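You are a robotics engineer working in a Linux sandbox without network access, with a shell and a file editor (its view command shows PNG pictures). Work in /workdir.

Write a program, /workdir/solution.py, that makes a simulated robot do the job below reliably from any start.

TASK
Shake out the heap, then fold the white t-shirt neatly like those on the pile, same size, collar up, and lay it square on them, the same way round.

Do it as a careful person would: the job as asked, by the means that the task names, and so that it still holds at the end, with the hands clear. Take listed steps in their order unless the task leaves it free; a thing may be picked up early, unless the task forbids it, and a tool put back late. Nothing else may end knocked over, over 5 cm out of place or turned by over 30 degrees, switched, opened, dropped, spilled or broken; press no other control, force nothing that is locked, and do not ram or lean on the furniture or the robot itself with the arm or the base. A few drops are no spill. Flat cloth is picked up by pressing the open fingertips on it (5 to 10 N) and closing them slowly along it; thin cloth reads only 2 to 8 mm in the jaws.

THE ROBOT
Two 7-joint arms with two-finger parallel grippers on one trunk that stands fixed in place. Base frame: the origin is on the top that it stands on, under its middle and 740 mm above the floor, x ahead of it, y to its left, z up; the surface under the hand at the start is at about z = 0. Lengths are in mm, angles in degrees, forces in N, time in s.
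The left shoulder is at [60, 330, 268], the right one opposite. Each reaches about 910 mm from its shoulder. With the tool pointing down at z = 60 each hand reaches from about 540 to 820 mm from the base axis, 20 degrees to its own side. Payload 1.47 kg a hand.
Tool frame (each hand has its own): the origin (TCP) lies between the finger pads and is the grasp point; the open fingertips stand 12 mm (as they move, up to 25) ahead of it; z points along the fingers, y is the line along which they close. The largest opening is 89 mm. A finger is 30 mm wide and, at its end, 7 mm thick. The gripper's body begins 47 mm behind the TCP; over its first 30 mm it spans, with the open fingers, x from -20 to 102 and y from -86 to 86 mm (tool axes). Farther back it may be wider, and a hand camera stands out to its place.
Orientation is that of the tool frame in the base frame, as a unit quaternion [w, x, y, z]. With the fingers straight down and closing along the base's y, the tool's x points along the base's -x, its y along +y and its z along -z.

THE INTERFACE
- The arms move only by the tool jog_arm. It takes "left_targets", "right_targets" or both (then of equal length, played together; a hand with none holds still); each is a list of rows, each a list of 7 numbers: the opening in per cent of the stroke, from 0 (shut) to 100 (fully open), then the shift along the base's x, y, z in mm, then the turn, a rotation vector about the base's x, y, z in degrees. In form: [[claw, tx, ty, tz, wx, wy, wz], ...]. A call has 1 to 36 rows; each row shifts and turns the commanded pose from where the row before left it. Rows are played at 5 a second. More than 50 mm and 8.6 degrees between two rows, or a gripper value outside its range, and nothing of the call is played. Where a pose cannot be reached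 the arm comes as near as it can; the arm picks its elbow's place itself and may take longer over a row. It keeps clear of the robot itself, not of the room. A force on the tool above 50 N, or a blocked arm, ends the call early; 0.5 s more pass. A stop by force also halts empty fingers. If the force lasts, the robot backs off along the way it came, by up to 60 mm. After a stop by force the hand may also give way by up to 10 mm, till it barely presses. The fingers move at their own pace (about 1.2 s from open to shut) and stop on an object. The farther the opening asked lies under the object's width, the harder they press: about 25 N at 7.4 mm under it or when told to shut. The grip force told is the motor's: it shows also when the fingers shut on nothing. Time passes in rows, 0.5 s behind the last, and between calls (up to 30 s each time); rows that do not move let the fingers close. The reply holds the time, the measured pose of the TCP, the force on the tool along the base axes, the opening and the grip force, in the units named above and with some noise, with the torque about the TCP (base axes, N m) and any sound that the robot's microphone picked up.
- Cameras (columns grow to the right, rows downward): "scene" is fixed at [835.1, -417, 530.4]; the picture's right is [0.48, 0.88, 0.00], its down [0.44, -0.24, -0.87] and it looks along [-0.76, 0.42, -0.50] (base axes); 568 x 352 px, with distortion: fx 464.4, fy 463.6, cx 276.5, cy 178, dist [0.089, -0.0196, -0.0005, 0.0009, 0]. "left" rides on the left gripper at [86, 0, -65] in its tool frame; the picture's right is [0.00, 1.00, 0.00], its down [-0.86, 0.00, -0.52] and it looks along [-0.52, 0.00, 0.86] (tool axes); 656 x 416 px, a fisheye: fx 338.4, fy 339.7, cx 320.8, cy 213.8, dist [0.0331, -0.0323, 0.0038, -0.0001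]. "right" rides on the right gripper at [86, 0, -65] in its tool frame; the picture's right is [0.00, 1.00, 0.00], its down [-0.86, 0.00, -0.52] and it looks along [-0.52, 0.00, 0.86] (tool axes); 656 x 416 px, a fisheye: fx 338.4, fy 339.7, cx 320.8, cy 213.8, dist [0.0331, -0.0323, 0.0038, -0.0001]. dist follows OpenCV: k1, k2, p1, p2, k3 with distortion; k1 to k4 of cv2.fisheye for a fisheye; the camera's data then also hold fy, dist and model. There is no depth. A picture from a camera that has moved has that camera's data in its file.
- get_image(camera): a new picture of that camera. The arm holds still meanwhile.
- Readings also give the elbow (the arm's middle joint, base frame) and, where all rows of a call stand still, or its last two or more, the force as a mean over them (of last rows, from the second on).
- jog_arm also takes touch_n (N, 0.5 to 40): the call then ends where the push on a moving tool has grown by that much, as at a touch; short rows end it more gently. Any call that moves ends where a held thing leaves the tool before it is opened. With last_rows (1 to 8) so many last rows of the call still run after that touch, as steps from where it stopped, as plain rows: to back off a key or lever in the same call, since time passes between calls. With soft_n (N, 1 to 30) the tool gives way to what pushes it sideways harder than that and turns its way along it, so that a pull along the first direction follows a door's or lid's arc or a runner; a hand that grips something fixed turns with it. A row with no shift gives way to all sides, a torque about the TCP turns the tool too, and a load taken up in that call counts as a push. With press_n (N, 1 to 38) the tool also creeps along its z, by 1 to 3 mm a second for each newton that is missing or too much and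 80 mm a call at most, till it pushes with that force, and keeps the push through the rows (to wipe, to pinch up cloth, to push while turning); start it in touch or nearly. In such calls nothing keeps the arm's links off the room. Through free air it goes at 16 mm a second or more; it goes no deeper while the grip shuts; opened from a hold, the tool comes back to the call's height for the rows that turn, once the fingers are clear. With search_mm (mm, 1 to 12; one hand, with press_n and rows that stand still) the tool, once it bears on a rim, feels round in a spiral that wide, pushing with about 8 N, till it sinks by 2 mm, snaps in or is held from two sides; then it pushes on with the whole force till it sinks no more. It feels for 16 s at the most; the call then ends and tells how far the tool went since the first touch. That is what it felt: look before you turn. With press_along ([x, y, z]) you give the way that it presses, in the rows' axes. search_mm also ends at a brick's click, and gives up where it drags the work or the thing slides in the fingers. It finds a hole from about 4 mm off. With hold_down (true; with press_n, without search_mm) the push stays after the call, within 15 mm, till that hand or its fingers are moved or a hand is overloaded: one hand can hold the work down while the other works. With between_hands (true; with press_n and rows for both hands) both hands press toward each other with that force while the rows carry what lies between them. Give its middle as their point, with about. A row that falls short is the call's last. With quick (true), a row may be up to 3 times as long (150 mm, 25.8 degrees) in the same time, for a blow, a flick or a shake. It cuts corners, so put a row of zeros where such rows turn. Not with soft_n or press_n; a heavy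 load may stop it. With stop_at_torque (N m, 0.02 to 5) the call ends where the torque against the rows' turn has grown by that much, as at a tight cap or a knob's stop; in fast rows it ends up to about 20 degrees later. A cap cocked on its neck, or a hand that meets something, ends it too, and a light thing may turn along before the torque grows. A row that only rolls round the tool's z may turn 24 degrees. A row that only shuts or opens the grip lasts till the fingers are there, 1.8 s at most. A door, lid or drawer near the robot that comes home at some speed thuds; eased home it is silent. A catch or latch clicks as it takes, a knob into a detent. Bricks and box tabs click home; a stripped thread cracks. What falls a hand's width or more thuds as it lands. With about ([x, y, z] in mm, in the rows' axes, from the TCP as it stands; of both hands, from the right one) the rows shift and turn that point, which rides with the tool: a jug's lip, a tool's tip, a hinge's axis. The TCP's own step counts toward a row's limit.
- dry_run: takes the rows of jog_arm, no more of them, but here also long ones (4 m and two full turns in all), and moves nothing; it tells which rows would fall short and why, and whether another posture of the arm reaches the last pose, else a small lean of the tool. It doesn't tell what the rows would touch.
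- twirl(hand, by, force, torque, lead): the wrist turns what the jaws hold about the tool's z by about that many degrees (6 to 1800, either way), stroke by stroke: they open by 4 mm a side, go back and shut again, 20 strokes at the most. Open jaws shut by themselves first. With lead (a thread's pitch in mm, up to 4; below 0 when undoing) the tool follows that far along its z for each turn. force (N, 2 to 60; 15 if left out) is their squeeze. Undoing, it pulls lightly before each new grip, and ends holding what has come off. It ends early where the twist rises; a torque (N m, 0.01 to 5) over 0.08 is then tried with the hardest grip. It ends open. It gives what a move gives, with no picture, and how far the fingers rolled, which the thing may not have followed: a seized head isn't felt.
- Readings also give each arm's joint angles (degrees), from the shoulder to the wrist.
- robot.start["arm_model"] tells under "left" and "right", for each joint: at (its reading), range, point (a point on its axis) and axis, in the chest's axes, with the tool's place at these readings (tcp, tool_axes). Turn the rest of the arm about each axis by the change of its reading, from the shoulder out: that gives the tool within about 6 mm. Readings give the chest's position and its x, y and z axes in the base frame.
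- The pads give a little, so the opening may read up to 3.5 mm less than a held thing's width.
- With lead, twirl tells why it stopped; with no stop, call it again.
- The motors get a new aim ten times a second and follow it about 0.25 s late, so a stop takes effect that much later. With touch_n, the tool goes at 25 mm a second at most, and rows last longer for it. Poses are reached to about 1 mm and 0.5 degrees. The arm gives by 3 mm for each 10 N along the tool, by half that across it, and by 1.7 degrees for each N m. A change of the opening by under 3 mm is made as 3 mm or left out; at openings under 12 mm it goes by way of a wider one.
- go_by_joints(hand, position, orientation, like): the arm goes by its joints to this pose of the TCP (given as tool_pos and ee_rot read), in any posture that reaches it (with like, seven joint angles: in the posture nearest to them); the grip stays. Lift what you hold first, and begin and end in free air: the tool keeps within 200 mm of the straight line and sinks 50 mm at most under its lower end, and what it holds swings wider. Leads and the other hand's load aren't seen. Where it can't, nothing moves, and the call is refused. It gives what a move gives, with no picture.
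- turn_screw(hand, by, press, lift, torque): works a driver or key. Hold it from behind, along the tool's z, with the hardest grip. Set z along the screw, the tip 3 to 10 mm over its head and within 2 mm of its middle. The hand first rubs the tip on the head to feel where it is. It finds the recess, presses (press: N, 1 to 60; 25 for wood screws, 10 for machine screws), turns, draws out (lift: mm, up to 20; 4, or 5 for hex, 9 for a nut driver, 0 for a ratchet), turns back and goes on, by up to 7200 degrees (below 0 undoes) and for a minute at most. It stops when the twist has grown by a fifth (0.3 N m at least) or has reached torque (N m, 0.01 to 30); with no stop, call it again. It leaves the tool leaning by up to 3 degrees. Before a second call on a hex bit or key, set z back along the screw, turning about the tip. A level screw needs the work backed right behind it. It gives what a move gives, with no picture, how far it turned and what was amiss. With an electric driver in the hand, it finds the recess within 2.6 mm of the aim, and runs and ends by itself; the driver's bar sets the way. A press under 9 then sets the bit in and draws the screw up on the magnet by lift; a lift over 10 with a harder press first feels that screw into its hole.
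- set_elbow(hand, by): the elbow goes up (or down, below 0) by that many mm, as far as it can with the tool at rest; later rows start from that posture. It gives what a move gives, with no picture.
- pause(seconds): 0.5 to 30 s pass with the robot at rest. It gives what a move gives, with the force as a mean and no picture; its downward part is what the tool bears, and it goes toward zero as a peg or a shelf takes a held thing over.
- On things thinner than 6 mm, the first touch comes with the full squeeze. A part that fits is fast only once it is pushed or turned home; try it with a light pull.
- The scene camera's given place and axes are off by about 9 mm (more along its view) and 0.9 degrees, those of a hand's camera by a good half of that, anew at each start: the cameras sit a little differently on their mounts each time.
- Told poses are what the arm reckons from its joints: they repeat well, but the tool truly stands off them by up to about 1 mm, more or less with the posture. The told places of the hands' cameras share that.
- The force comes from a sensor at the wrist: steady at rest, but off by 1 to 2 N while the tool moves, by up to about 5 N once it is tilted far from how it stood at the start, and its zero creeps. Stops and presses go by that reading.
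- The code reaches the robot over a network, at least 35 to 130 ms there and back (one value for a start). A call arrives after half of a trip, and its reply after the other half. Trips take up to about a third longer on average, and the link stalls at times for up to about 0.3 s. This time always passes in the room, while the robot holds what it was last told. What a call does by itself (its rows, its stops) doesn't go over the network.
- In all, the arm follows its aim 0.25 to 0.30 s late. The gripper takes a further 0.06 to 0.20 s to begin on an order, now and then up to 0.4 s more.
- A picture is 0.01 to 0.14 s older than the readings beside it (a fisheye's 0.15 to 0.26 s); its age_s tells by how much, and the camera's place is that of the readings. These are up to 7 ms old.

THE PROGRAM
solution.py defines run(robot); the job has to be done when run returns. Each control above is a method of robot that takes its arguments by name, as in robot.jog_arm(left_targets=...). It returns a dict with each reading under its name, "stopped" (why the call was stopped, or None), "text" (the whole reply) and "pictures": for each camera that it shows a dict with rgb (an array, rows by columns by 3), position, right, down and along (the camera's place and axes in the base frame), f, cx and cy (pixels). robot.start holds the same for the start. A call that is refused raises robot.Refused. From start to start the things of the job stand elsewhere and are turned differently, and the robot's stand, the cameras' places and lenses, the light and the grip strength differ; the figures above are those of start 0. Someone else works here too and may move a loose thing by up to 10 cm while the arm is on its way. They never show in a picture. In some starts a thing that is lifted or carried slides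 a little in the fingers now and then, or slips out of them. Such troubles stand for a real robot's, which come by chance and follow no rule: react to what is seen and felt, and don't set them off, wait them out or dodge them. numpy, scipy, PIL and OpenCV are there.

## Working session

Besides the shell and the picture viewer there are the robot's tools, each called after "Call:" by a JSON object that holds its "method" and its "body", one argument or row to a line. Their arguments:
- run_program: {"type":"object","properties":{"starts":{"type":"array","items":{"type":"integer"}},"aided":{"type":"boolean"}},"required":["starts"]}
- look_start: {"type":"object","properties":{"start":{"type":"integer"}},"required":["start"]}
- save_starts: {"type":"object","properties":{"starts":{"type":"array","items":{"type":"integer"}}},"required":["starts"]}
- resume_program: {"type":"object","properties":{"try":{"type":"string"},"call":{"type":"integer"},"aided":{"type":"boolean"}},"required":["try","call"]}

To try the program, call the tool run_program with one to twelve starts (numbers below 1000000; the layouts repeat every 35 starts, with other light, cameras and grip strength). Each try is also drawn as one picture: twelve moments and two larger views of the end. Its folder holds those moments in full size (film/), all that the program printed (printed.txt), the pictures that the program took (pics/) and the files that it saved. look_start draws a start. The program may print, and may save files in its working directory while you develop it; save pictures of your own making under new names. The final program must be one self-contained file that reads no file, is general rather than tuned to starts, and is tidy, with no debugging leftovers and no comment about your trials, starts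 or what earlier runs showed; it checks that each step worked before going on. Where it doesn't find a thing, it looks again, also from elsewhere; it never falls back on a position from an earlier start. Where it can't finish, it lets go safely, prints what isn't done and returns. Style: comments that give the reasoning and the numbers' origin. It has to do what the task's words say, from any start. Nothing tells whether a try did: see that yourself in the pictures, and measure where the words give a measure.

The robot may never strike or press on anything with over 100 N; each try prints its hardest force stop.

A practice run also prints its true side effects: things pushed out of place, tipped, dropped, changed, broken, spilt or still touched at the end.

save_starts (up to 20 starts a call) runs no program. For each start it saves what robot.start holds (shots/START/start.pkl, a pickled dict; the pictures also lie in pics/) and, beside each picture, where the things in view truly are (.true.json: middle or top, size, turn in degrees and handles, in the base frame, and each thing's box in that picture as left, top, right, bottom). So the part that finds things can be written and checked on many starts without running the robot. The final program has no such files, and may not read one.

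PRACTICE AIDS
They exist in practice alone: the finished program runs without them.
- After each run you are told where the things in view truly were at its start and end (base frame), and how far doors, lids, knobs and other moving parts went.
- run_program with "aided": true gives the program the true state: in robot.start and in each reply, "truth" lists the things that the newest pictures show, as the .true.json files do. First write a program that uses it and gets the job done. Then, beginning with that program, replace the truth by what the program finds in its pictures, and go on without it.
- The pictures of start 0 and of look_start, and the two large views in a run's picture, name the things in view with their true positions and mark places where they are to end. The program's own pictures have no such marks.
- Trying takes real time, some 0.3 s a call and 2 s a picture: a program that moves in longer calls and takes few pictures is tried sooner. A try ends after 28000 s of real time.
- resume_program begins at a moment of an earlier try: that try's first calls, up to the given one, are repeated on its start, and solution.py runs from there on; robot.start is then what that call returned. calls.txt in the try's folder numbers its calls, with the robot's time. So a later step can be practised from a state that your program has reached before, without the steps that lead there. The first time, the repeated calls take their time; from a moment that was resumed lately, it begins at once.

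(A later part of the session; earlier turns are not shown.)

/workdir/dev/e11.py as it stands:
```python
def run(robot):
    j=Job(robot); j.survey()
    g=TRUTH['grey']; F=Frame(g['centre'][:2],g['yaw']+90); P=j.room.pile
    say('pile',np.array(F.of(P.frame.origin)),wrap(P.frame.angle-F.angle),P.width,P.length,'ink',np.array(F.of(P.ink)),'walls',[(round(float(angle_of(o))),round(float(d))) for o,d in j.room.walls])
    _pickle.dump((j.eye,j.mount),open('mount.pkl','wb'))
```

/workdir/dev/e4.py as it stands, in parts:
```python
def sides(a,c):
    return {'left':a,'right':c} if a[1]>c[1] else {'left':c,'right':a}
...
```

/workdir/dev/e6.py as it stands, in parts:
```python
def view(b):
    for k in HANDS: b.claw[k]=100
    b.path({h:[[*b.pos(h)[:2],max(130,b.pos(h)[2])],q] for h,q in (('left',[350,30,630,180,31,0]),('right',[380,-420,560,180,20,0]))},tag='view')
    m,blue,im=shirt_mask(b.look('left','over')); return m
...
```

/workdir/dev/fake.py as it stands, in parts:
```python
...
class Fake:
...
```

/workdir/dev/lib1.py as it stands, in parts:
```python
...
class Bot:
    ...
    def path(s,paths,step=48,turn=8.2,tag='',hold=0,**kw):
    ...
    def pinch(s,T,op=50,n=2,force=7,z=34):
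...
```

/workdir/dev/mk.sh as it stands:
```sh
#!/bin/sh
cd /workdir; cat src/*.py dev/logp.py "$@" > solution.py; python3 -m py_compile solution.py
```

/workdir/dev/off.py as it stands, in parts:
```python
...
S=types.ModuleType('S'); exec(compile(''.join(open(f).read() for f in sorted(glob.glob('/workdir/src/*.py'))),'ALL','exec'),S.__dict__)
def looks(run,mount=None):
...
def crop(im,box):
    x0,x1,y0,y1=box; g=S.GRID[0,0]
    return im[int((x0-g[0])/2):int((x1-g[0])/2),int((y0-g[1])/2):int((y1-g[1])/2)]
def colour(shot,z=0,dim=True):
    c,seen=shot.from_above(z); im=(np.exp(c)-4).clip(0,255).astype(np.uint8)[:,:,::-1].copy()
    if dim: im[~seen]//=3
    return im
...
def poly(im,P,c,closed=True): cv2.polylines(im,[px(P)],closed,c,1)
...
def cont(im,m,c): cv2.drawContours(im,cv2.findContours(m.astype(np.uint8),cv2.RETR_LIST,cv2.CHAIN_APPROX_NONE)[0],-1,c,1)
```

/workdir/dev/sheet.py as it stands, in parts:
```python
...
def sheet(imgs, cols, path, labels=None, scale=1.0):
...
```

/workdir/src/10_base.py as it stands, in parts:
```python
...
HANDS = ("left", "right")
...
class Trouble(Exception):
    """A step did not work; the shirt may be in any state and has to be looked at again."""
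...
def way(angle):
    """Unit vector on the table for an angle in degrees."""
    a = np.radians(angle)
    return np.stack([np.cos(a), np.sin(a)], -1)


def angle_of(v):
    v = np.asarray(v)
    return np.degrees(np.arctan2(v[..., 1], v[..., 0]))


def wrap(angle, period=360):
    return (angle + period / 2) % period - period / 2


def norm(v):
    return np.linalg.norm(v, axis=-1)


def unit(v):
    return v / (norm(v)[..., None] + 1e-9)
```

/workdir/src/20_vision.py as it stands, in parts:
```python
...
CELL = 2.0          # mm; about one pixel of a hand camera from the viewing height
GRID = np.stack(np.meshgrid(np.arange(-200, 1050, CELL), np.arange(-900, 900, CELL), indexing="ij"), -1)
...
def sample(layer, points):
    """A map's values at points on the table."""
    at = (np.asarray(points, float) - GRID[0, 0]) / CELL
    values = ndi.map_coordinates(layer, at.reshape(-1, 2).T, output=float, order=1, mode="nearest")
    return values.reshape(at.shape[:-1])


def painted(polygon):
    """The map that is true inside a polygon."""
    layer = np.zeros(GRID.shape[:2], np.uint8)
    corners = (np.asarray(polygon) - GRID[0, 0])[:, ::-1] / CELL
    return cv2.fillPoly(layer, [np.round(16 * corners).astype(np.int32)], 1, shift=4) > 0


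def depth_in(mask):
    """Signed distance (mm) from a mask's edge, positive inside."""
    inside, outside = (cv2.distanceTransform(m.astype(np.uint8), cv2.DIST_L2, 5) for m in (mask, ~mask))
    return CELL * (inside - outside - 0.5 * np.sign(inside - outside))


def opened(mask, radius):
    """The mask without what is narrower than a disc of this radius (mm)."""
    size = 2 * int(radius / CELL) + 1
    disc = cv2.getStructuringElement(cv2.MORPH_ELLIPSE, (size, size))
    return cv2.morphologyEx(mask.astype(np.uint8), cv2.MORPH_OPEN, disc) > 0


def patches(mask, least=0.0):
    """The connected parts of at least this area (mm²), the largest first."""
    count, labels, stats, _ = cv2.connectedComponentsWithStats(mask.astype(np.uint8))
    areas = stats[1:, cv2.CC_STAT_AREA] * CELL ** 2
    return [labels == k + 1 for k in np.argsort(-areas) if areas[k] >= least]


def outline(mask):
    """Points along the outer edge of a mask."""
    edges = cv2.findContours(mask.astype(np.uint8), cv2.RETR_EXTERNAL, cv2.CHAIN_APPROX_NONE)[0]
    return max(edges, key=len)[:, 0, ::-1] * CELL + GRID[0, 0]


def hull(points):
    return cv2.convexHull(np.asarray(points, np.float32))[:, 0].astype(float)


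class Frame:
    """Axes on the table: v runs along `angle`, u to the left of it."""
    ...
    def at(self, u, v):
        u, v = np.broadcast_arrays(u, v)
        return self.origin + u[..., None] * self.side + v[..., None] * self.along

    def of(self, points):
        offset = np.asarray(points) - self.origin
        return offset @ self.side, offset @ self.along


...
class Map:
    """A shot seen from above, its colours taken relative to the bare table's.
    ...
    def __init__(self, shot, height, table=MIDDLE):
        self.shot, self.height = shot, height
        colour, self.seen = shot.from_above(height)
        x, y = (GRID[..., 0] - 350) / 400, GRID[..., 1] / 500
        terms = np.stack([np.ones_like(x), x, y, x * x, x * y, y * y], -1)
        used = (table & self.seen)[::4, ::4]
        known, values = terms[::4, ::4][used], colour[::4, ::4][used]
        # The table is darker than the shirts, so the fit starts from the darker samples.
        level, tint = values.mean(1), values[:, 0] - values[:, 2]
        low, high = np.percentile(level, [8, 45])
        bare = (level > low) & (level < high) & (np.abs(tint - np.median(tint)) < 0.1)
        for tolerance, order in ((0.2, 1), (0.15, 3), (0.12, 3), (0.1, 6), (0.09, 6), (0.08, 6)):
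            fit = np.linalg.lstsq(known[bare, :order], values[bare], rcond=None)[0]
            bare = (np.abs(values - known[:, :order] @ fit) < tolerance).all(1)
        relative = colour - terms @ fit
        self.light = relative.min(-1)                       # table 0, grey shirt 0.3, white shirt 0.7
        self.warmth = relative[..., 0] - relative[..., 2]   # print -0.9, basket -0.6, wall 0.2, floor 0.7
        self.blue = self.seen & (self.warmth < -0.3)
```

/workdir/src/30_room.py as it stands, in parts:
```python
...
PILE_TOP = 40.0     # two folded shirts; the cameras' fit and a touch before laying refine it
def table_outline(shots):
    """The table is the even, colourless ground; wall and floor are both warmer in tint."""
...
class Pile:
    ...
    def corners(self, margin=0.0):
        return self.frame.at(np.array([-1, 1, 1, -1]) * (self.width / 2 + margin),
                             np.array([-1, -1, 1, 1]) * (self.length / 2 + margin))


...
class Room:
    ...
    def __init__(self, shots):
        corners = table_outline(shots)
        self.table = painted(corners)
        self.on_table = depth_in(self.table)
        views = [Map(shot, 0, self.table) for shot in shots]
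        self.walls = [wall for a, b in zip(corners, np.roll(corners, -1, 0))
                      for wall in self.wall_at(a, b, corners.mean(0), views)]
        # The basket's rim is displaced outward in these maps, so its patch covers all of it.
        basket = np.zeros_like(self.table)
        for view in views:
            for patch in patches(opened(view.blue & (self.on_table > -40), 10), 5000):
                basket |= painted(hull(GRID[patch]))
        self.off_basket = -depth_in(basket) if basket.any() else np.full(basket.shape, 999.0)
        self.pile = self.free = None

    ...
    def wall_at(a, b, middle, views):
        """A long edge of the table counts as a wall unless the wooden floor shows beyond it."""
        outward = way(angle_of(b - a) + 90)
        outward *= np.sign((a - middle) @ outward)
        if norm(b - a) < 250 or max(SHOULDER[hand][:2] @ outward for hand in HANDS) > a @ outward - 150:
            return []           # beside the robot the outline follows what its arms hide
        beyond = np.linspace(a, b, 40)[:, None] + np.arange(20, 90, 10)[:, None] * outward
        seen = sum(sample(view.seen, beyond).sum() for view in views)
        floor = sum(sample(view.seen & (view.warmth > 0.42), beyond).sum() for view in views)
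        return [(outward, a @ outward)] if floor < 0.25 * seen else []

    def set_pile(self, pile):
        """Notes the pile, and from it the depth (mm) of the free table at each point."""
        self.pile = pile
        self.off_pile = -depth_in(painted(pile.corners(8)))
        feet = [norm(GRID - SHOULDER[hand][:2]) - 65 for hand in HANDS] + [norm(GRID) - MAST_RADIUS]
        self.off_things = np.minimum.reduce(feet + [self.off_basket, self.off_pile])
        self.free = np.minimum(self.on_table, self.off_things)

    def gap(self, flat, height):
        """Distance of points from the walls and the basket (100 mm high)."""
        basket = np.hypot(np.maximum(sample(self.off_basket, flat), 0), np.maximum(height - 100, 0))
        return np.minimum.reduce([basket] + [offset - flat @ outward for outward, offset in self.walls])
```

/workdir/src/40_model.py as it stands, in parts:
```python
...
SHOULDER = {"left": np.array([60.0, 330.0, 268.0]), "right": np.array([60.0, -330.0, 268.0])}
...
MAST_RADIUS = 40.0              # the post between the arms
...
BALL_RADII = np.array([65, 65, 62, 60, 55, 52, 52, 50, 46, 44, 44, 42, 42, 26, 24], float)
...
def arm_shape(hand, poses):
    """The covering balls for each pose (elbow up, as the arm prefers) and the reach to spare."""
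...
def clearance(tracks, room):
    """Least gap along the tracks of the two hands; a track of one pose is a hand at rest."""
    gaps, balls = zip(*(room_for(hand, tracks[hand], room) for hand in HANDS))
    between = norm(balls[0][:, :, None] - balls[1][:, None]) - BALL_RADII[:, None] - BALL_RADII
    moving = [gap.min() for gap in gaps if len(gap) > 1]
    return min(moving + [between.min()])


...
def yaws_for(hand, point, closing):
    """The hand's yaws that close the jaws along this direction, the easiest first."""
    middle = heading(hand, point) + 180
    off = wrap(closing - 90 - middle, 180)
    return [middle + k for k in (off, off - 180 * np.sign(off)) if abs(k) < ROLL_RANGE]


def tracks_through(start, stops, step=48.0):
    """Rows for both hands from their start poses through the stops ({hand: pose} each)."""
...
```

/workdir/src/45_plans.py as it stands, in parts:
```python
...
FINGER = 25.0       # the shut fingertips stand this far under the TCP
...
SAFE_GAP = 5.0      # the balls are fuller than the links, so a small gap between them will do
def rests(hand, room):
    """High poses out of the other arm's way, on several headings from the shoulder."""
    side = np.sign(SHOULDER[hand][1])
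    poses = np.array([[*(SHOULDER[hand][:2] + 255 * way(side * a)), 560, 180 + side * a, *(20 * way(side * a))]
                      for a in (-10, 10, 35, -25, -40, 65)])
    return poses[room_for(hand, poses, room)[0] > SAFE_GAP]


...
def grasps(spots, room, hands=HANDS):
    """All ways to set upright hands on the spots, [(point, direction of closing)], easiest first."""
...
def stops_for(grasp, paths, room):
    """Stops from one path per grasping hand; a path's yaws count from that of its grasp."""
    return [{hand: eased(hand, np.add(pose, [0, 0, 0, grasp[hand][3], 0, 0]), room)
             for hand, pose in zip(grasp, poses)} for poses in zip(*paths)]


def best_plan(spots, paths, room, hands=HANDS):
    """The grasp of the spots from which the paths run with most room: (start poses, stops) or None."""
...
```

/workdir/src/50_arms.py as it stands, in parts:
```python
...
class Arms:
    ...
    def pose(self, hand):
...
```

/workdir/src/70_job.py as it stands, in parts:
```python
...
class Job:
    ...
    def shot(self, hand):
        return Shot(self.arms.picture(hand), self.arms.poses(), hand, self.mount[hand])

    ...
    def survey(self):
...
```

```bash
cd /workdir && python3 - <<'E'
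s=open('src/45_plans.py').read()
s=s.replace('''    poses = np.array([[*(SHOULDER[hand][:2] + 255 * way(side * a)), 560, 180 + side * a, *(20 * way(side * a))]
                      for a in (-10, 10, 35, -25, -40, 65)])''','''    poses = np.array([[*(SHOULDER[hand][:2] + 300 * way(side * a)), 520, 180 + side * a, *(5 * way(side * a))]
                      for a in (0, -15, 20, 45, -35, 70)])''')
open('src/45_plans.py','w').write(s)
E
python3 - <<'E'
import sys,time; sys.path.insert(0,'dev')
from fake import *
for s in (0,4,6,27,28,30):
    r=Fake(f'runs/010_start{s}'); j=S.Job(r); t=time.time(); j.survey(); print(s,r.t,time.time()-t,j.eye,[(S.angle_of(o).round(),d.round()) for o,d in j.room.walls],{h:p.round() for h,p in j.view_poses.items()},[len(S.rests(h,j.room)) for h in S.HANDS])
E
dev/mk.sh dev/e11.py
```

```text
calib 5 4 [-0.0, -0.0, -0.0, -0.0, 0.0, 0.0, 0.0] 0.0005259816115293914
0 16.9 2.2311689853668213 right [(np.float64(-180.0), np.float64(122.0))] {'right': array([300.,   0., 630., 180.,  28.,   4.]), 'left': array([360., 330., 520., 180.,   5.,   0.])} [6, 6]
calib 4 4 [0.0, -0.0, -0.0, -0.0, -0.0, -0.0, 0.0] 0.00047753939742128937
4 17.3 2.078479766845703 right [] {'right': array([300.,   0., 630., 180.,  28.,   4.]), 'left': array([360., 330., 520., 180.,   5.,   0.])} [6, 6]
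calib 4 4 [-0.0, 0.0, -0.0, 0.0, -0.0, 0.0, -0.0] 0.0015921676214669667
6 18.3 2.157975196838379 left [(np.float64(-45.0), np.float64(532.0)), (np.float64(29.0), np.float64(841.0))] {'left': array([300.,   0., 630., 180.,  28.,  -4.]), 'right': array([ 350., -252.,  520.,  195.,    5.,    1.])} [6, 2]
calib 4 4 [-0.0, 0.0, -0.0, 0.0, 0.0, 0.0, -0.0] 0.00045684062199846664
27 17.700000000000003 2.1697189807891846 left [(np.float64(-44.0), np.float64(542.0)), (np.float64(25.0), np.float64(853.0))] {'left': array([300.,   0., 630., 180.,  28.,  -4.]), 'right': array([ 350., -252.,  520.,  195.,    5.,    1.])} [6, 2]
calib 4 4 [-0.0, 0.0, -0.0, -0.0, -0.0, -0.0, 0.0] 0.0014483528555236935
28 17.700000000000003 2.3799524307250977 left [(np.float64(-44.0), np.float64(533.0)), (np.float64(23.0), np.float64(852.0))] {'left': array([300.,   0., 630., 180.,  28.,  -4.]), 'right': array([ 350., -252.,  520.,  195.,    5.,    1.])} [6, 2]
calib 4 4 [0.0, -0.0, 0.0, -0.0, -0.0, 0.0, 0.0] 0.00040672621415965837
30 18.1 2.430807113647461 left [(np.float64(-45.0), np.float64(518.0))] {'left': array([300.,   0., 630., 180.,  28.,  -4.]), 'right': array([ 350., -252.,  520.,  195.,    5.,    1.])} [6, 2]
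```

```bash
cd /workdir && python3 - <<'E'
s=open('src/30_room.py').read()
a=s.index('    def set_pile'); b=s.index('    def gap(')
s=s[:a]+'''    def set_pile(self, pile):
        """Notes the pile, and with it how much room there is (mm) at each point of the table."""
        self.pile = pile
        self.off_pile = -depth_in(painted(pile.corners(8)))
        reach = [norm(GRID - SHOULDER[hand][:2]) for hand in HANDS]
        self.off_tall = np.minimum.reduce([reach[0] - 65, reach[1] - 65, norm(GRID) - MAST_RADIUS,
                                           self.gap(GRID, 0 * reach[0])])
        # Where cloth can be pinched: an upright hand needs 70 mm round it and reaches 715 mm.
        self.workable = np.minimum.reduce([self.on_table - 5, self.off_pile - 15, self.off_tall - 70,
                                           715 - np.minimum(*reach), GRID[..., 0] - 60])

'''+s[b:]
s=s.replace("self.pile = self.free = None","self.pile = self.off_pile = self.off_tall = self.workable = None")
open('src/30_room.py','w').write(s)
E
cat > src/35_cloth.py <<'E'


# ---------------------------------------------------------------- the white shirt
# One half of the spread shirt, u across it and v from the hem toward the collar, as measured
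# in pictures: hem corner, armpit, the two ends of the cuff, shoulder, neck.
HALF_SHIRT = np.array([[164, 0], [164, 310], [205, 292], [243, 380], [160, 430], [55, 460]], float)
SHIRT = np.vstack([HALF_SHIRT, HALF_SHIRT[::-1] * [-1, 1]])
HALF_BODY, SHIRT_LENGTH = 164.0, 460.0


class Cloth:
    """The white shirt's outline on the table."""

    def __init__(self, view, room):
        self.view = view
        pile, camera = room.pile.corners(8), view.shot.place
        behind = camera[:2] + (pile - camera[:2]) * (camera[2] - view.height) / (camera[2] - PILE_TOP)
        allowed = view.seen & (room.on_table > -30) & (room.off_tall > 0) & ~painted(hull([*pile, *behind]))
        white = opened(allowed & (view.light > 0.22) & (view.warmth < 0.25), 3)
        parts = patches(ndi.binary_closing(white | (view.blue & allowed), iterations=3), 6000)
        if not parts:
            raise Trouble("the white shirt is not to be seen")
        self.mask = ndi.binary_fill_holes(parts[0])
        self.points, self.edge = GRID[self.mask], outline(self.mask)
        self.middle, self.area = self.points.mean(0), len(self.points) * CELL ** 2
        self.depth = depth_in(self.mask)
        self.ink = GRID[view.blue & (self.depth > 2)]

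    def outward(self, point):
        """The direction in which the outline points at one of its points."""
        return angle_of(point - self.points[norm(self.points - point) < 55].mean(0))

    def farthest(self, direction):
        """The outline's outermost point in a direction; of a blunt end, its middle."""
        reach = self.edge @ way(direction)
        close = self.edge[(reach > reach.max() - 4) & (norm(self.edge - self.edge[reach.argmax()]) < 50)]
        return self.edge[norm(self.edge - close.mean(0)).argmin()]

    def tips(self):
        """The parts that stick out, the most pointed and farthest out first."""
        found = []
        for point in (self.farthest(direction) for direction in range(0, 360, 15)):
            filled = (norm(self.points - point) < 55).sum() * CELL ** 2 / (np.pi * 55 ** 2)
            # On the side turned from the camera, a heap's top is seen beyond its foot.
            averted = max(0, (point - self.view.shot.place[:2]) @ way(self.outward(point)))
            found.append((norm(point - self.middle) - 200 * filled - 0.1 * averted, point))
        tips = []
        for _, point in sorted(found, key=lambda item: -item[0]):
            if all(norm(point - other) > 45 for other in tips):
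                tips.append(point)
        return tips

    def spot(self, tip, inset=14.0):
        """Where and along which direction to pinch a tip."""
        direction = self.outward(tip)
        return tip - inset * way(direction), direction


def find_hem(cloth):
    """The end of the cloth that looks most like the hem: a straight edge and two square sides.

    Gives its frame (origin at the hem's middle, v into the shirt), half its width and the
    share of those three edges that the outline follows."""
    across, up = np.arange(-150, 151, 15.0), np.arange(15, 211, 15.0)

    def edges(half, inset):
        u = np.concatenate([across * half / HALF_BODY, 0 * up + half - inset, 0 * up - half + inset])
        return u, np.concatenate([0 * across + inset, up, up])

    def misfit(values):
        return sample(cloth.depth, Frame(values[:2], values[2]).at(*edges(values[3], 0)))

    guesses = []
    shifts = np.stack(np.meshgrid(np.arange(-96, 97, 12.0), np.arange(-6, 80, 12.0)), -1).reshape(-1, 2)
    for angle in range(0, 360, 5):
        frame = Frame(cloth.middle, angle)
        origins = frame.at(shifts[:, 0], frame.of(cloth.edge)[1].min() + shifts[:, 1])
        off = sample(cloth.depth, origins[:, None] + Frame([0, 0], angle).at(*edges(HALF_BODY, 0)))
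        cost = np.minimum(np.abs(off), 30).mean(1)
        guesses.append((cost.min(), angle, origins[cost.argmin()]))
    found = []
    for _, angle, origin in sorted(guesses, key=lambda guess: guess[0]):
        if len(found) < 4 and all(abs(wrap(angle - other.angle)) > 40 for other, _, _ in found):
            fit = least_squares(lambda x: np.append(misfit(x), (x[3] - HALF_BODY) / 2),
                                [*origin, angle, HALF_BODY], loss="cauchy", f_scale=6, diff_step=None).x
            found.append((Frame(fit[:2], fit[2]), fit[3], np.mean(np.exp(-(misfit(fit) / 14) ** 2))))
    return sorted(found, key=lambda hem: -hem[2])
E
cat >> src/45_plans.py <<'E'


def layings(footprint, run_up, room):
    """Where cloth may be laid, the roomiest first: [(room in mm, frame)].

    A frame's origin is where the hands end and its v the way they drag. The footprint's points
    must lie where they can be pinched; at the run-up's points the cloth still hangs."""
    origins = GRID[::10, ::10][room.workable[::10, ::10] > 0]
    found = []
    for angle in range(0, 360, 10):
        turned = Frame([0, 0], angle)
        lying = sample(room.workable, origins[:, None] + turned.at(*footprint.T))
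        hanging = sample(room.off_tall, origins[:, None] + turned.at(*run_up.T))
        spare = np.minimum(lying.min(1), 3 * (hanging.min(1) - 10))
        chosen = []
        for k in np.argsort(-spare)[:60]:
            if spare[k] > -40 and len(chosen) < 6 and all(norm(origins[k] - origins[j]) > 35 for j in chosen):
                chosen.append(k)
        found += [(spare[k], Frame(origins[k], angle)) for k in chosen]
    return sorted(found, key=lambda item: -item[0])
E
python3 - <<'E'
import sys,time; sys.path.insert(0,'dev')
from fake import *
S.say=lambda *a:0
ims=[]
for s in (0,4,5,10,22,6):
    r=Fake(f'runs/010_start{s}'); j=S.Job(r); j.survey(); R=j.room
    fp=np.vstack([S.SHIRT[[0,2,3,4,-1,-3,-4,-5]],[[0,440]]])*[1,-1]; ru=np.array([[u,-520.] for u in (-170,-85,0,85,170)])
    t=time.time(); C=S.layings(fp,ru,R); best={}
    for sc,F in C: best.setdefault(int(F.angle),round(sc))
    print(s,round(time.time()-t,2),dict(sorted(best.items())))
    im=colour(r.L[0 if j.eye=='left' else 1]['shot']); cont(im,R.workable>0,(0,255,0))
    if C: poly(im,C[0][1].at(*(S.SHIRT*[1,-1]).T),(0,0,255))
    ims.append(crop(im,(-100,800,-700,600)))
sheet(ims,3,'out/a.png',scale=0.7)
E
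```

```text
0 0.05 {0: 50, 10: 42, 20: 34, 30: 10, 40: 7, 50: 16, 60: 23, 70: 38, 80: 57, 90: 47, 100: 25, 110: 29, 120: 32, 130: 22, 140: 24, 150: 20, 160: 44, 170: 61, 180: 59, 190: 59, 200: 44, 210: 37, 220: 23, 230: 20, 240: 30, 250: 29, 260: 27, 270: 49, 280: 59, 290: 36, 300: 23, 310: 13, 320: 6, 330: 10, 340: 36, 350: 44}
4 0.04 {0: -25, 10: -26, 20: -39, 30: -31, 40: -31, 60: -28, 70: -18, 80: 3, 90: -3, 100: -1, 110: -14, 120: -24, 130: -34, 140: -31, 150: -22, 160: -16, 170: -7, 180: -4, 190: -7, 200: -16, 210: -22, 220: -29, 230: -34, 240: -24, 250: -14, 260: -1, 270: -3, 280: 3, 290: -16, 300: -24, 310: -36, 320: -31, 330: -31, 340: -39, 350: -26}
5 0.03 {10: -37, 70: -38, 80: -25, 90: -29, 100: -31, 260: -28, 270: -29, 280: -25, 290: -40, 340: -39, 350: -37}
10 0.03 {0: -25, 10: -27, 20: -39, 30: -39, 60: -37, 70: -18, 80: -5, 90: -3, 100: -4, 110: -16, 120: -37, 240: -37, 250: -15, 260: -1, 270: -3, 280: -5, 290: -18, 300: -40, 330: -39, 340: -39, 350: -26}
22 0.03 {0: -25, 10: -26, 20: -39, 40: -31, 50: -36, 60: -26, 70: -18, 80: -1, 90: -9, 100: -13, 110: -14, 120: -26, 130: -36, 140: -33, 150: -38, 160: -31, 170: -17, 180: -6, 190: -19, 200: -16, 210: -22, 220: -33, 230: -36, 260: -26, 270: -7, 280: -17, 290: -25, 300: -32, 350: -26}
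6 0.03 {0: -11, 10: -14, 20: -8, 30: 12, 40: -2, 50: -27, 80: -24, 90: -6, 100: -13, 110: -3, 120: -34, 130: -26, 140: -20, 150: -13, 160: -22, 170: -23, 180: -22, 190: -20, 200: -33, 230: -17, 240: 5, 250: -9, 260: -1, 270: -13, 280: -25, 290: -19, 300: -21, 310: -38, 320: -24, 330: -33, 340: -32, 350: -32}
```

View /workdir/out/a.png

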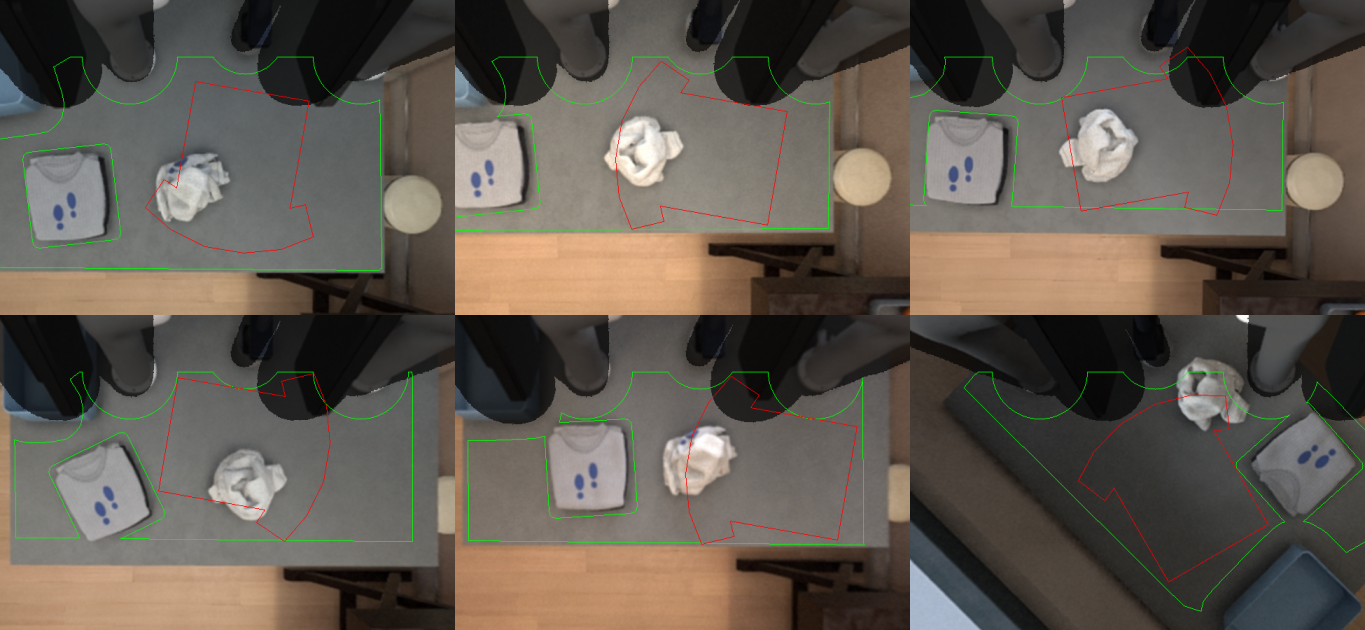

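```bash
cd /workdir && python3 - <<'E'
import sys,time; sys.path.insert(0,'dev')
from off import *
for r in sorted(glob.glob('runs/010_start*')):
    L=looks(r); sh=[l['shot'] for l in L[:2]]; T=S.table_outline(sh); tm=S.painted(T); V=[S.Map(s,0,tm) for s in sh]; o=[]
    for a,b in zip(T,np.roll(T,-1,0)):
        out=S.way(S.angle_of(b-a)+90); out*=np.sign((a-T.mean(0))@out)
        if S.norm(b-a)<250 or max(S.SHOULDER[h][:2]@out for h in S.HANDS)>a@out-150: continue
        P=np.linspace(a,b,40)[:,None]+np.arange(20,90,10)[:,None]*out
        w=np.concatenate([S.sample(v.warmth,P)[S.sample(v.seen,P)>.5] for v in V])
        o.append(f"{S.angle_of(out):.0f}/{a@out:.0f}:"+(str(np.percentile(w,[50,75]).round(2)) if len(w) else '-'))
    print(r[-7:],*o)
E
```

```text
_start0 -179/125:[0.23 0.25] -142/320:[-0.4  -0.38] -91/823:[0.43 0.44] -0/675:[0.41 0.43]
_start1 178/167:- -90/729:[0.42 0.44] -1/614:[0.41 0.44]
start10 90/548:[0.3  0.38] -89/683:[0.43 0.44] -1/613:[0.38 0.41]
_start2 1/612:[0.44 0.46] -180/156:- -91/740:[0.44 0.45]
start22 90/536:[0.33 0.48] -90/683:[0.44 0.46] -0/560:[0.45 0.47]
start27 -45/542:[0.18 0.2 ] 33/877:[-0.47 -0.04] 45/887:[0.47 0.48]
start28 -44/541:[0.18 0.19] 31/882:[-0.47 -0.41] 45/889:[0.45 0.46]
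start30 -46/537:[0.19 0.2 ] 26/859:[-0.41  0.44] 44/884:[0.45 0.46]
start33 178/133:[0.24 0.26] -91/819:[0.43 0.45] -1/664:[0.44 0.46]
_start4 0/566:[0.4  0.42] -90/833:[0.41 0.42]
_start5 0/569:[0.4  0.42] -91/834:[0.4  0.43]
_start6 -45/532:[0.17 0.19] 37/870:[-0.5   0.29]
```

```bash
cd /workdir && python3 - <<'E'
s=open('src/30_room.py').read()
s=s.replace('view.warmth > 0.42','view.warmth > 0.31')
s=s.replace('''        # Where cloth can be pinched''','''        # Where cloth may lie: a little of it may reach past an open edge.
        self.free = np.minimum.reduce([self.on_table + 45, self.off_pile, self.off_tall])
        # Where it can be pinched''').replace('self.off_tall = self.workable = None','self.off_tall = self.free = self.workable = None')
open('src/30_room.py','w').write(s)
s=open('src/20_vision.py').read()
s=s.replace('''# table 0, grey shirt 0.3, white shirt 0.7''','# table 0, grey shirt 0.3, white shirt 0.6').replace('# print -0.9, basket -0.6, wall 0.2, floor 0.7','# print -0.6, basket -0.45, wall 0.2, floor 0.43')
open('src/20_vision.py','w').write(s)
s=open('src/45_plans.py').read()
s=s[:s.index('def layings')]+'''def layings(pinched, lying, hanging, room):
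    """Where cloth may be laid, the roomiest first: [(room in mm, frame)].

    A frame's origin is where the hands end and its v the way they drag. In it are given the
    points to be pinched next, the cloth's outline, and where it hangs before it touches."""
    origins = GRID[::8, ::8][room.workable[::8, ::8] > -10]
    found = []
    for angle in range(0, 360, 10):
        turned = Frame([0, 0], angle)
        spare = np.min([weight * sample(layer, origins[:, None] + turned.at(*np.transpose(points))).min(1)
                        for layer, points, weight in ((room.workable, pinched, 1), (room.free, lying, 1),
                                                      (room.off_tall, hanging, 2))], 0)
        chosen = []
        for k in np.argsort(-spare)[:150]:
            if spare[k] > -25 and len(chosen) < 8 and all(norm(origins[k] - origins[j]) > 30 for j in chosen):
                chosen.append(k)
        found += [(spare[k], Frame(origins[k], angle)) for k in chosen]
    return sorted(found, key=lambda item: -item[0])


def descent(hang):
    """(v, height) of the hands that lay hanging cloth down, ending at v = 0.

    Going forward as far as down lays the cloth without slack. The start is flatter, so that
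    the lower end is already dragged as it touches and cannot tuck under."""
    top = hang + FINGER
    return [(-hang - 50, top + 35), (-hang + 60, top - 45), (-0.45 * hang, 0.47 * hang + FINGER),
            (-45, 65), (0, FINGER + 6)]


def arc(start, end, lean):
    """The path that turns a pinched edge over from start to end, about the line midway."""
    radius, forward = norm(end - start) / 2, unit(end - start)
    return [[*(start + share * (end - start)), FINGER + 8 + rise * radius, 0, *(-tilt * lean * forward)]
            for share, rise, tilt in ((0.03, 0.2, 0), (0.2, 0.6, 0), (0.5, 0.8, 0.3), (0.8, 0.5, 0.7), (1, 0.06, 1))]


def flap_plan(shirt, side, edges, half_width, room, lean=20):
    """Folds one side in. `edges` are the (|u|, v) of the points to pinch, cuff and hem corner."""
    spots = [(shirt.at(side * u, v), shirt.angle + 90) for u, v in edges]
    paths = [arc(spot[0], shirt.at(side * (2 * half_width - u), v), lean) for spot, (u, v) in zip(spots, edges)]
    return best_plan(spots, paths, room)


def halving_plan(shirt, edges, room, reach, lean=20):
    """Brings the hem up to the collar. `edges` are the (u, v) of the points to pinch."""
    spots = [(shirt.at(u, v), shirt.angle) for u, v in edges]
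    paths = [arc(spot[0], shirt.at(u, reach - v), lean) for spot, (u, v) in zip(spots, edges)]
    return best_plan(spots, paths, room)


def can_be_folded(shirt, room):
    edges = [(229, 372), (HALF_BODY - 10, 22)]
    return (all(flap_plan(shirt, side, edges, 104, room) for side in (1, -1))
            and halving_plan(shirt, [(-78, 10), (78, 10)], room, 455))


def pair_path(hands_frame, span, order, stations):
    """Paths for two hands side by side; `order` is +1 if the first spot goes to the frame's +u."""
    return [[[*hands_frame.at(side * order * span / 2, v), z] for v, z in stations] for side in (1, -1)]


def laying_plan(grasp, span, hang, frame, order, room):
    """Stops that lift the cloth between two hands, bring it to the frame's run-up and lay it.

    The hands turn with the line between them, so the cloth is not twisted in the jaws."""
    first, second = (pose[:2] for pose in grasp.values())
    begin, held = Frame((first + second) / 2, angle_of(first - second) - 90), norm(first - second)
    # The arms cannot cross, so the line from the right hand to the left one never turns past -y.
    to_left = 90 if next(iter(grasp)) == "left" else -90
    before, after = (wrap(angle + to_left - 90) for angle in (begin.angle, frame.angle + 90 * (1 - order)))
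    down = descent(hang)
    ready = frame.at(0, down[0][0])
    stages = [(begin.origin, 0, min(held, span), 130),
              ((begin.origin + ready) / 2, 0.5, min(held, span), 0.75 * down[0][1]),
              (ready, 1, min(held, span), down[0][1])] + [(frame.at(0, v), 1, span, z) for v, z in down]
    paths = [[[*(middle + side * apart / 2 * way(begin.angle + 90 + share * (after - before))), z,
               share * (after - before), 0, 0] for middle, share, apart, z in stages] for side in (1, -1)]
    stops = stops_for(grasp, paths, room)
    return stops if clearance(tracks_through(grasp, stops), room) > SAFE_GAP else None
'''
a=s.index('def pair_path'); b=s.index('def laying_plan'); s=s[:a]+s[b:]
open('src/45_plans.py','w').write(s)
E
cat > dev/feas.py <<'E'
import sys,time; sys.path.insert(0,'dev')
from fake import *
S.say=lambda *a:0
for s in map(int,sys.argv[1:]):
    r=Fake(f'runs/010_start{s}'); j=S.Job(r); j.survey(); R=j.room
    pin=np.array([[155,20],[-155,20],[229,372],[-229,372]])*[1,-1]; ru=np.array([[u,-510.] for u in (-170,-85,0,85,170)])
    t=time.time(); C=S.layings(pin,np.vstack([S.SHIRT,[[0,460]]])*[1,-1],ru,R); best={}; why={}
    for sc,F in C:
        a=int(F.angle)
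        if a in best: continue
        sh=S.Frame(F.origin,F.angle+180); e=[(229,372),(154,22)]; w=''
        orders=[]
        for order in (1,-1):  # left hand on +u or -u
            G=S.grasps([(np.array([330.,150]),90),(np.array([330.,-150]),90)],R)
            if any(S.laying_plan(g,305,460,F,order,R) for g in G if next(iter(g))=='left'): orders.append(order)
        if not orders: w='L'
        elif not S.flap_plan(sh,1,e,104,R) or not S.flap_plan(sh,-1,e,104,R): w='F'
        elif not S.halving_plan(sh,[(-78,10),(78,10)],R,455): w='H'
        if w: why[a]=why.get(a,'')+w
        else: best[a]=(round(sc),''.join('+' if o>0 else '-' for o in orders))
    print(s,round(time.time()-t,1),dict(sorted(best.items())),{a:w for a,w in sorted(why.items()) if a not in best})
E
python3 dev/feas.py 0 4 10 & python3 dev/feas.py 22 6 5; wait
```

```text
22 23.8 {} {0: 'LLLLLLLL', 10: 'LLLLLLLL', 20: 'LLLLLLLL', 30: 'LLLLL', 40: 'LLLL', 50: 'LLL', 60: 'LLLL', 70: 'LLLLLLLL', 80: 'LLLLFLLF', 90: 'LLLLFLFL', 100: 'LLLLLLLL', 110: 'LLLLLLL', 120: 'LLL', 130: 'LL', 140: 'LL', 150: 'LL', 160: 'LLLLL', 170: 'FHFFFLHH', 180: 'HHLLFHHH', 190: 'FFFHHHFL', 200: 'FLLLLLLF', 210: 'LLFLLLL', 220: 'LLLL', 230: 'LLLL', 240: 'LLLL', 250: 'LLLLLLLL', 260: 'LLLLLLLL', 270: 'LFLLLLLL', 280: 'LLLLLFFL', 290: 'LLHL', 300: 'LL', 310: 'LL', 320: 'LL', 330: 'LLL', 340: 'LLLLLLL', 350: 'LLFLLLLL'}
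6 26.8 {} {0: 'LFLLLLL', 10: 'LLLLLLLL', 20: 'LLLLLLLL', 30: 'LLLLLLLL', 40: 'LLFLLLLL', 50: 'LLF', 80: 'LFFLLL', 90: 'LLLLLLFL', 100: 'LLLLFLLL', 110: 'LLLLLLLL', 120: 'LLL', 130: 'LL', 140: 'LLL', 150: 'LLLL', 160: 'LLLLLLLL', 170: 'LLLLLLL', 180: 'LLLLFFF', 190: 'FFLLLLLF', 200: 'LLLLLLLL', 210: 'LLLLLLLL', 220: 'L', 230: 'LLLLLFL', 240: 'LLLLLFLL', 250: 'LFLLLFLL', 260: 'LLFLFLLL', 270: 'LLFLFLLL', 280: 'LLLLLLLL', 290: 'LLLLFLLL', 300: 'LLLFL', 310: 'LL', 320: 'LLL', 330: 'LLL', 340: 'LLLLLL', 350: 'LLLLLLLL'}
5 34.0 {} {0: 'LLLLLFLL', 10: 'LLLFLLLL', 20: 'LLLLLLF', 30: 'LLLLLLLL', 40: 'LLLLLLLL', 50: 'LLLLLL', 60: 'LLLLLLLL', 70: 'HLLLLLLL', 80: 'FFFLLLFL', 90: 'LFFLLLLL', 100: 'LLLLFLLL', 110: 'LLLLLLLL', 120: 'LLLLLLLL', 130: 'LLLLLL', 140: 'LLLLLL', 150: 'LFFLLLLL', 160: 'FLLLFLLL', 170: 'FHFHHFLF', 180: 'HHHHHLHF', 190: 'FFHFHHFL', 200: 'FHFLLLLL', 210: 'LLLFLLLL', 220: 'LLLLLL', 230: 'LLLLLLL', 240: 'LLLLLLLL', 250: 'LLLLLLLL', 260: 'LLLFLLLF', 270: 'LFLLFFFF', 280: 'FFLFLLLL', 290: 'HLLLLLLL', 300: 'LLLLLLLL', 310: 'LLLLLL', 320: 'LLLLL', 330: 'LLLLLLL', 340: 'LLLLLLLL', 350: 'LLLLLLLL'}
0 37.9 {180: (60, '-')} {0: 'FFFFLFLF', 10: 'LLFFLFLF', 20: 'HLLFLLHL', 30: 'LLLLLLLL', 40: 'LLLLLLLL', 50: 'LLLHLHLL', 60: 'LHHHHHLL', 70: 'LHLHLHLL', 80: 'HHFLLHFL', 90: 'FFFFFFLF', 100: 'FFFFFFFF', 110: 'FLFFFLFL', 120: 'LLFLFFLL', 130: 'LLLHLLLL', 140: 'LLHFHLHL', 150: 'HFFFFLFF', 160: 'HHFFHFHF', 170: 'HHHHHFHF', 190: 'HHHHHFHF', 200: 'HHFHFHHH', 210: 'LHFLFFFF', 220: 'LLHFFHHL', 230: 'LLLLFHLL', 240: 'LLFLLLFF', 250: 'FFFLLLFL', 260: 'FFFFFLFF', 270: 'FFFFFFFH', 280: 'FHLLLFHF', 290: 'LHLHHLLL', 300: 'LHHHHLLL', 310: 'LLLLLLLH', 320: 'LHLLLLLL', 330: 'LLLLLLLH', 340: 'HLHLHLLF', 350: 'FFHFFFFL'}
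4 32.8 {} {0: 'LLLLLLLL', 10: 'LLFLLLLL', 20: 'LLLLLLLL', 30: 'LLLLLLLL', 40: 'LLLLLLL', 50: 'LLLLLLL', 60: 'LLLLLLLL', 70: 'HLLLLLLL', 80: 'FFLFFLLF', 90: 'FLFFLLFL', 100: 'LLLLLFFL', 110: 'LLLLLLLL', 120: 'LLLLLLLL', 130: 'LLLLLL', 140: 'LLLLLL', 150: 'FLFLLLLL', 160: 'FFLLLLFF', 170: 'FFHFFHHL', 180: 'HHHHHLFL', 190: 'FFHFHFLL', 200: 'FFLLLLHF', 210: 'LLLLL', 220: 'LL', 230: 'LLL', 240: 'LLLLL', 250: 'LLLLLLL', 260: 'LLLLLLLL', 270: 'FFLFLLLF', 280: 'LLFLFLFL', 290: 'HLLLLLLL', 300: 'LLLLLLLL', 310: 'LLLLL', 320: 'LLLLL', 330: 'LLLLLLL', 340: 'LLLLLLL', 350: 'LLLFLLLL'}
10 35.2 {} {0: 'LLFFFFFF', 10: 'FFLLLHLF', 20: 'LLLLLLLH', 30: 'LLLLLLLL', 40: 'LLLLLLLL', 50: 'LLLLLLLL', 60: 'LLLLLLLL', 70: 'LLLLLLLL', 80: 'LLFLLLLF', 90: 'LFLFLLLL', 100: 'LLLFLLLF', 110: 'LLLFLLLL', 120: 'LLLLLLLL', 130: 'LLLLLLLL', 140: 'LLLLLLLL', 150: 'LLLLFLLH', 160: 'LLFFHFFF', 170: 'FHFFFFHF', 180: 'HHHHHFFH', 190: 'HHHFFLHH', 200: 'FFHLHFHH', 210: 'FFLHLLLL', 220: 'LFLLLLLL', 230: 'LLLLLLLL', 240: 'LLLLLLLL', 250: 'LLLLLLLL', 260: 'LLLLFLFL', 270: 'FLFFFLLL', 280: 'FFFFHLLF', 290: 'LLLFHLLH', 300: 'LLLLLLLL', 310: 'LLLLLLLL', 320: 'LLLLLLLL', 330: 'LLLLLLLL', 340: 'LLHLLLLL', 350: 'LFLLLFHL'}
```

```bash
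cd /workdir && cat >> dev/off.py <<'E'
NAMES='u1 u2 elb f1 f2 f3 wr fl g190 g140 body b+ b- cam fing'.split()
def why(tracks,room):
    out=[]; B={}
    for h in S.HANDS:
        P=tracks[h]; b,sp=S.arm_shape(h,P); B[h]=b; fl,z=b[...,:2],b[...,2]
        if len(P)<2: continue
        G={'mast':S.norm(fl)-S.MAST_RADIUS,'behind':b[...,0]-S.BEHIND,'room':room.gap(fl,z)}
        for side in S.HANDS:
            c=np.hypot(S.norm(fl-S.SHOULDER[side][:2]),np.maximum(z-268,0))-60
            if side==h: c[:,:7]=np.inf
            G['col'+side[0]]=c
        zz=z.copy(); zz[:,-1]=999; G['table']=zz
        for n,g in G.items():
            g=g-S.BALL_RADII; i,k=np.unravel_index(g.argmin(),g.shape); out.append((g.min(),f'{h[0]}:{n}:{NAMES[k]}@{i}/{len(P)}'))
        i=sp.argmin(); out.append((sp[i]+10,f'{h[0]}:limit@{i}/{len(P)}{P[i].round().astype(int).tolist()}'))
    g=S.norm(B['left'][:,:,None]-B['right'][:,None])-S.BALL_RADII[:,None]-S.BALL_RADII; i,a,b=np.unravel_index(g.argmin(),g.shape); out.append((g.min(),f'pair:{NAMES[a]}-{NAMES[b]}@{i}/{len(g)}'))
    return [f'{g:.0f} {n}' for g,n in sorted(out) if g<=5]
E
cat > dev/feas2.py <<'E'
import sys,time; sys.path.insert(0,'dev')
from fake import *
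from itertools import permutations,product
S.say=lambda *a:0
r=Fake(f'runs/010_start22'); j=S.Job(r); j.survey(); R=j.room
def show(name,spots,paths):
    res=[]
    for ch in permutations(S.HANDS,2):
        for ys in product(*(S.yaws_for(h,*s) for h,s in zip(ch,spots))):
            g={h:np.array([*s[0],42,y,0,0]) for h,s,y in zip(ch,spots,ys)}; T=S.tracks_through(g,S.stops_for(g,paths,R)); res.append((S.clearance(T,R),ch[0][0],np.round(ys),why(T,R)))
    print('  ',name,*max(res,key=lambda x:x[0])[1:])
for o,a in (((130,30),180),((330,290),90),((330,-170),270),((540,40),0)):
    F=S.Frame(o,a); sh=S.Frame(o,a+180); print(o,a)
    for side in (1,-1):
        e=[(229,372),(154,22)]; spots=[(sh.at(side*u,v),sh.angle+90) for u,v in e]; show('flap',spots,[S.arc(s[0],sh.at(side*(208-u),v),20) for s,(u,v) in zip(spots,e)])
    e=[(-78,10),(78,10)]; spots=[(sh.at(u,v),sh.angle) for u,v in e]; show('half',spots,[S.arc(s[0],sh.at(u,455-v),20) for s,(u,v) in zip(spots,e)])
    old=S.clearance
    for order in (1,-1):
        res=[]
        for g in S.grasps([(np.array([330.,150]),90),(np.array([330.,-150]),90)],R):
            if next(iter(g))!='left': continue
            S.clearance=lambda T,R:(res.append((old(T,R),why(T,R))),0)[1]; S.laying_plan(g,305,460,F,order,R); S.clearance=old
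        print('   lay',order,max(res)[1])
E
python3 dev/feas2.py
```

```text
(130, 30) 180
   flap l [180. 360.] []
   flap r [180. 180.] []
   half r [270.  90.] ['-28 pair:cam-cam@8/15']
   lay 1 ['-95 pair:f3-f3@41/50']
   lay -1 []
(330, 290) 90
   flap r [270.  90.] []
   flap l [ 90. 270.] ['-74 pair:wr-f2@7/15', '-5 r:coll:b-@0/15', '2 l:mast:wr@0/15']
   half l [180. 180.] ['-34 pair:fl-wr@5/16', '-16 l:limit@0/16[252, 280, 42, 180, 0, 0]', '-8 l:behind:elb@0/16']
   lay 1 ['-44 l:limit@17/34[177, -220, 520, 270, 1, -5]', '-22 pair:b+-f1@17/34', '4 l:behind:elb@30/34']
   lay -1 []
(330, -170) 270
   flap l [ 90. 270.] ['-78 l:limit@0/13[101, 202, 42, 90, 0, 0]', '1 r:limit@0/13[176, -148, 42, 270, 0, 0]']
   flap l [270. 270.] []
   half r [180. 180.] ['-47 pair:fl-wr@11/15']
   lay 1 ['-70 pair:f1-cam@17/39']
   lay -1 []
(540, 40) 0
   flap l [180. 180.] []
   flap r [180. 180.] ['-15 pair:u1-fl@0/15']
   half l [ 90. 270.] ['-34 pair:cam-cam@12/16', '-8 r:mast:b-@15/16']
   lay 1 ['-14 l:behind:elb@21/32', '1 r:behind:elb@6/32']
   lay -1 ['-93 pair:f3-f3@37/47', '-72 r:mast:b-@19/47', '-43 l:mast:wr@29/47', '-25 r:behind:elb@8/47']
```

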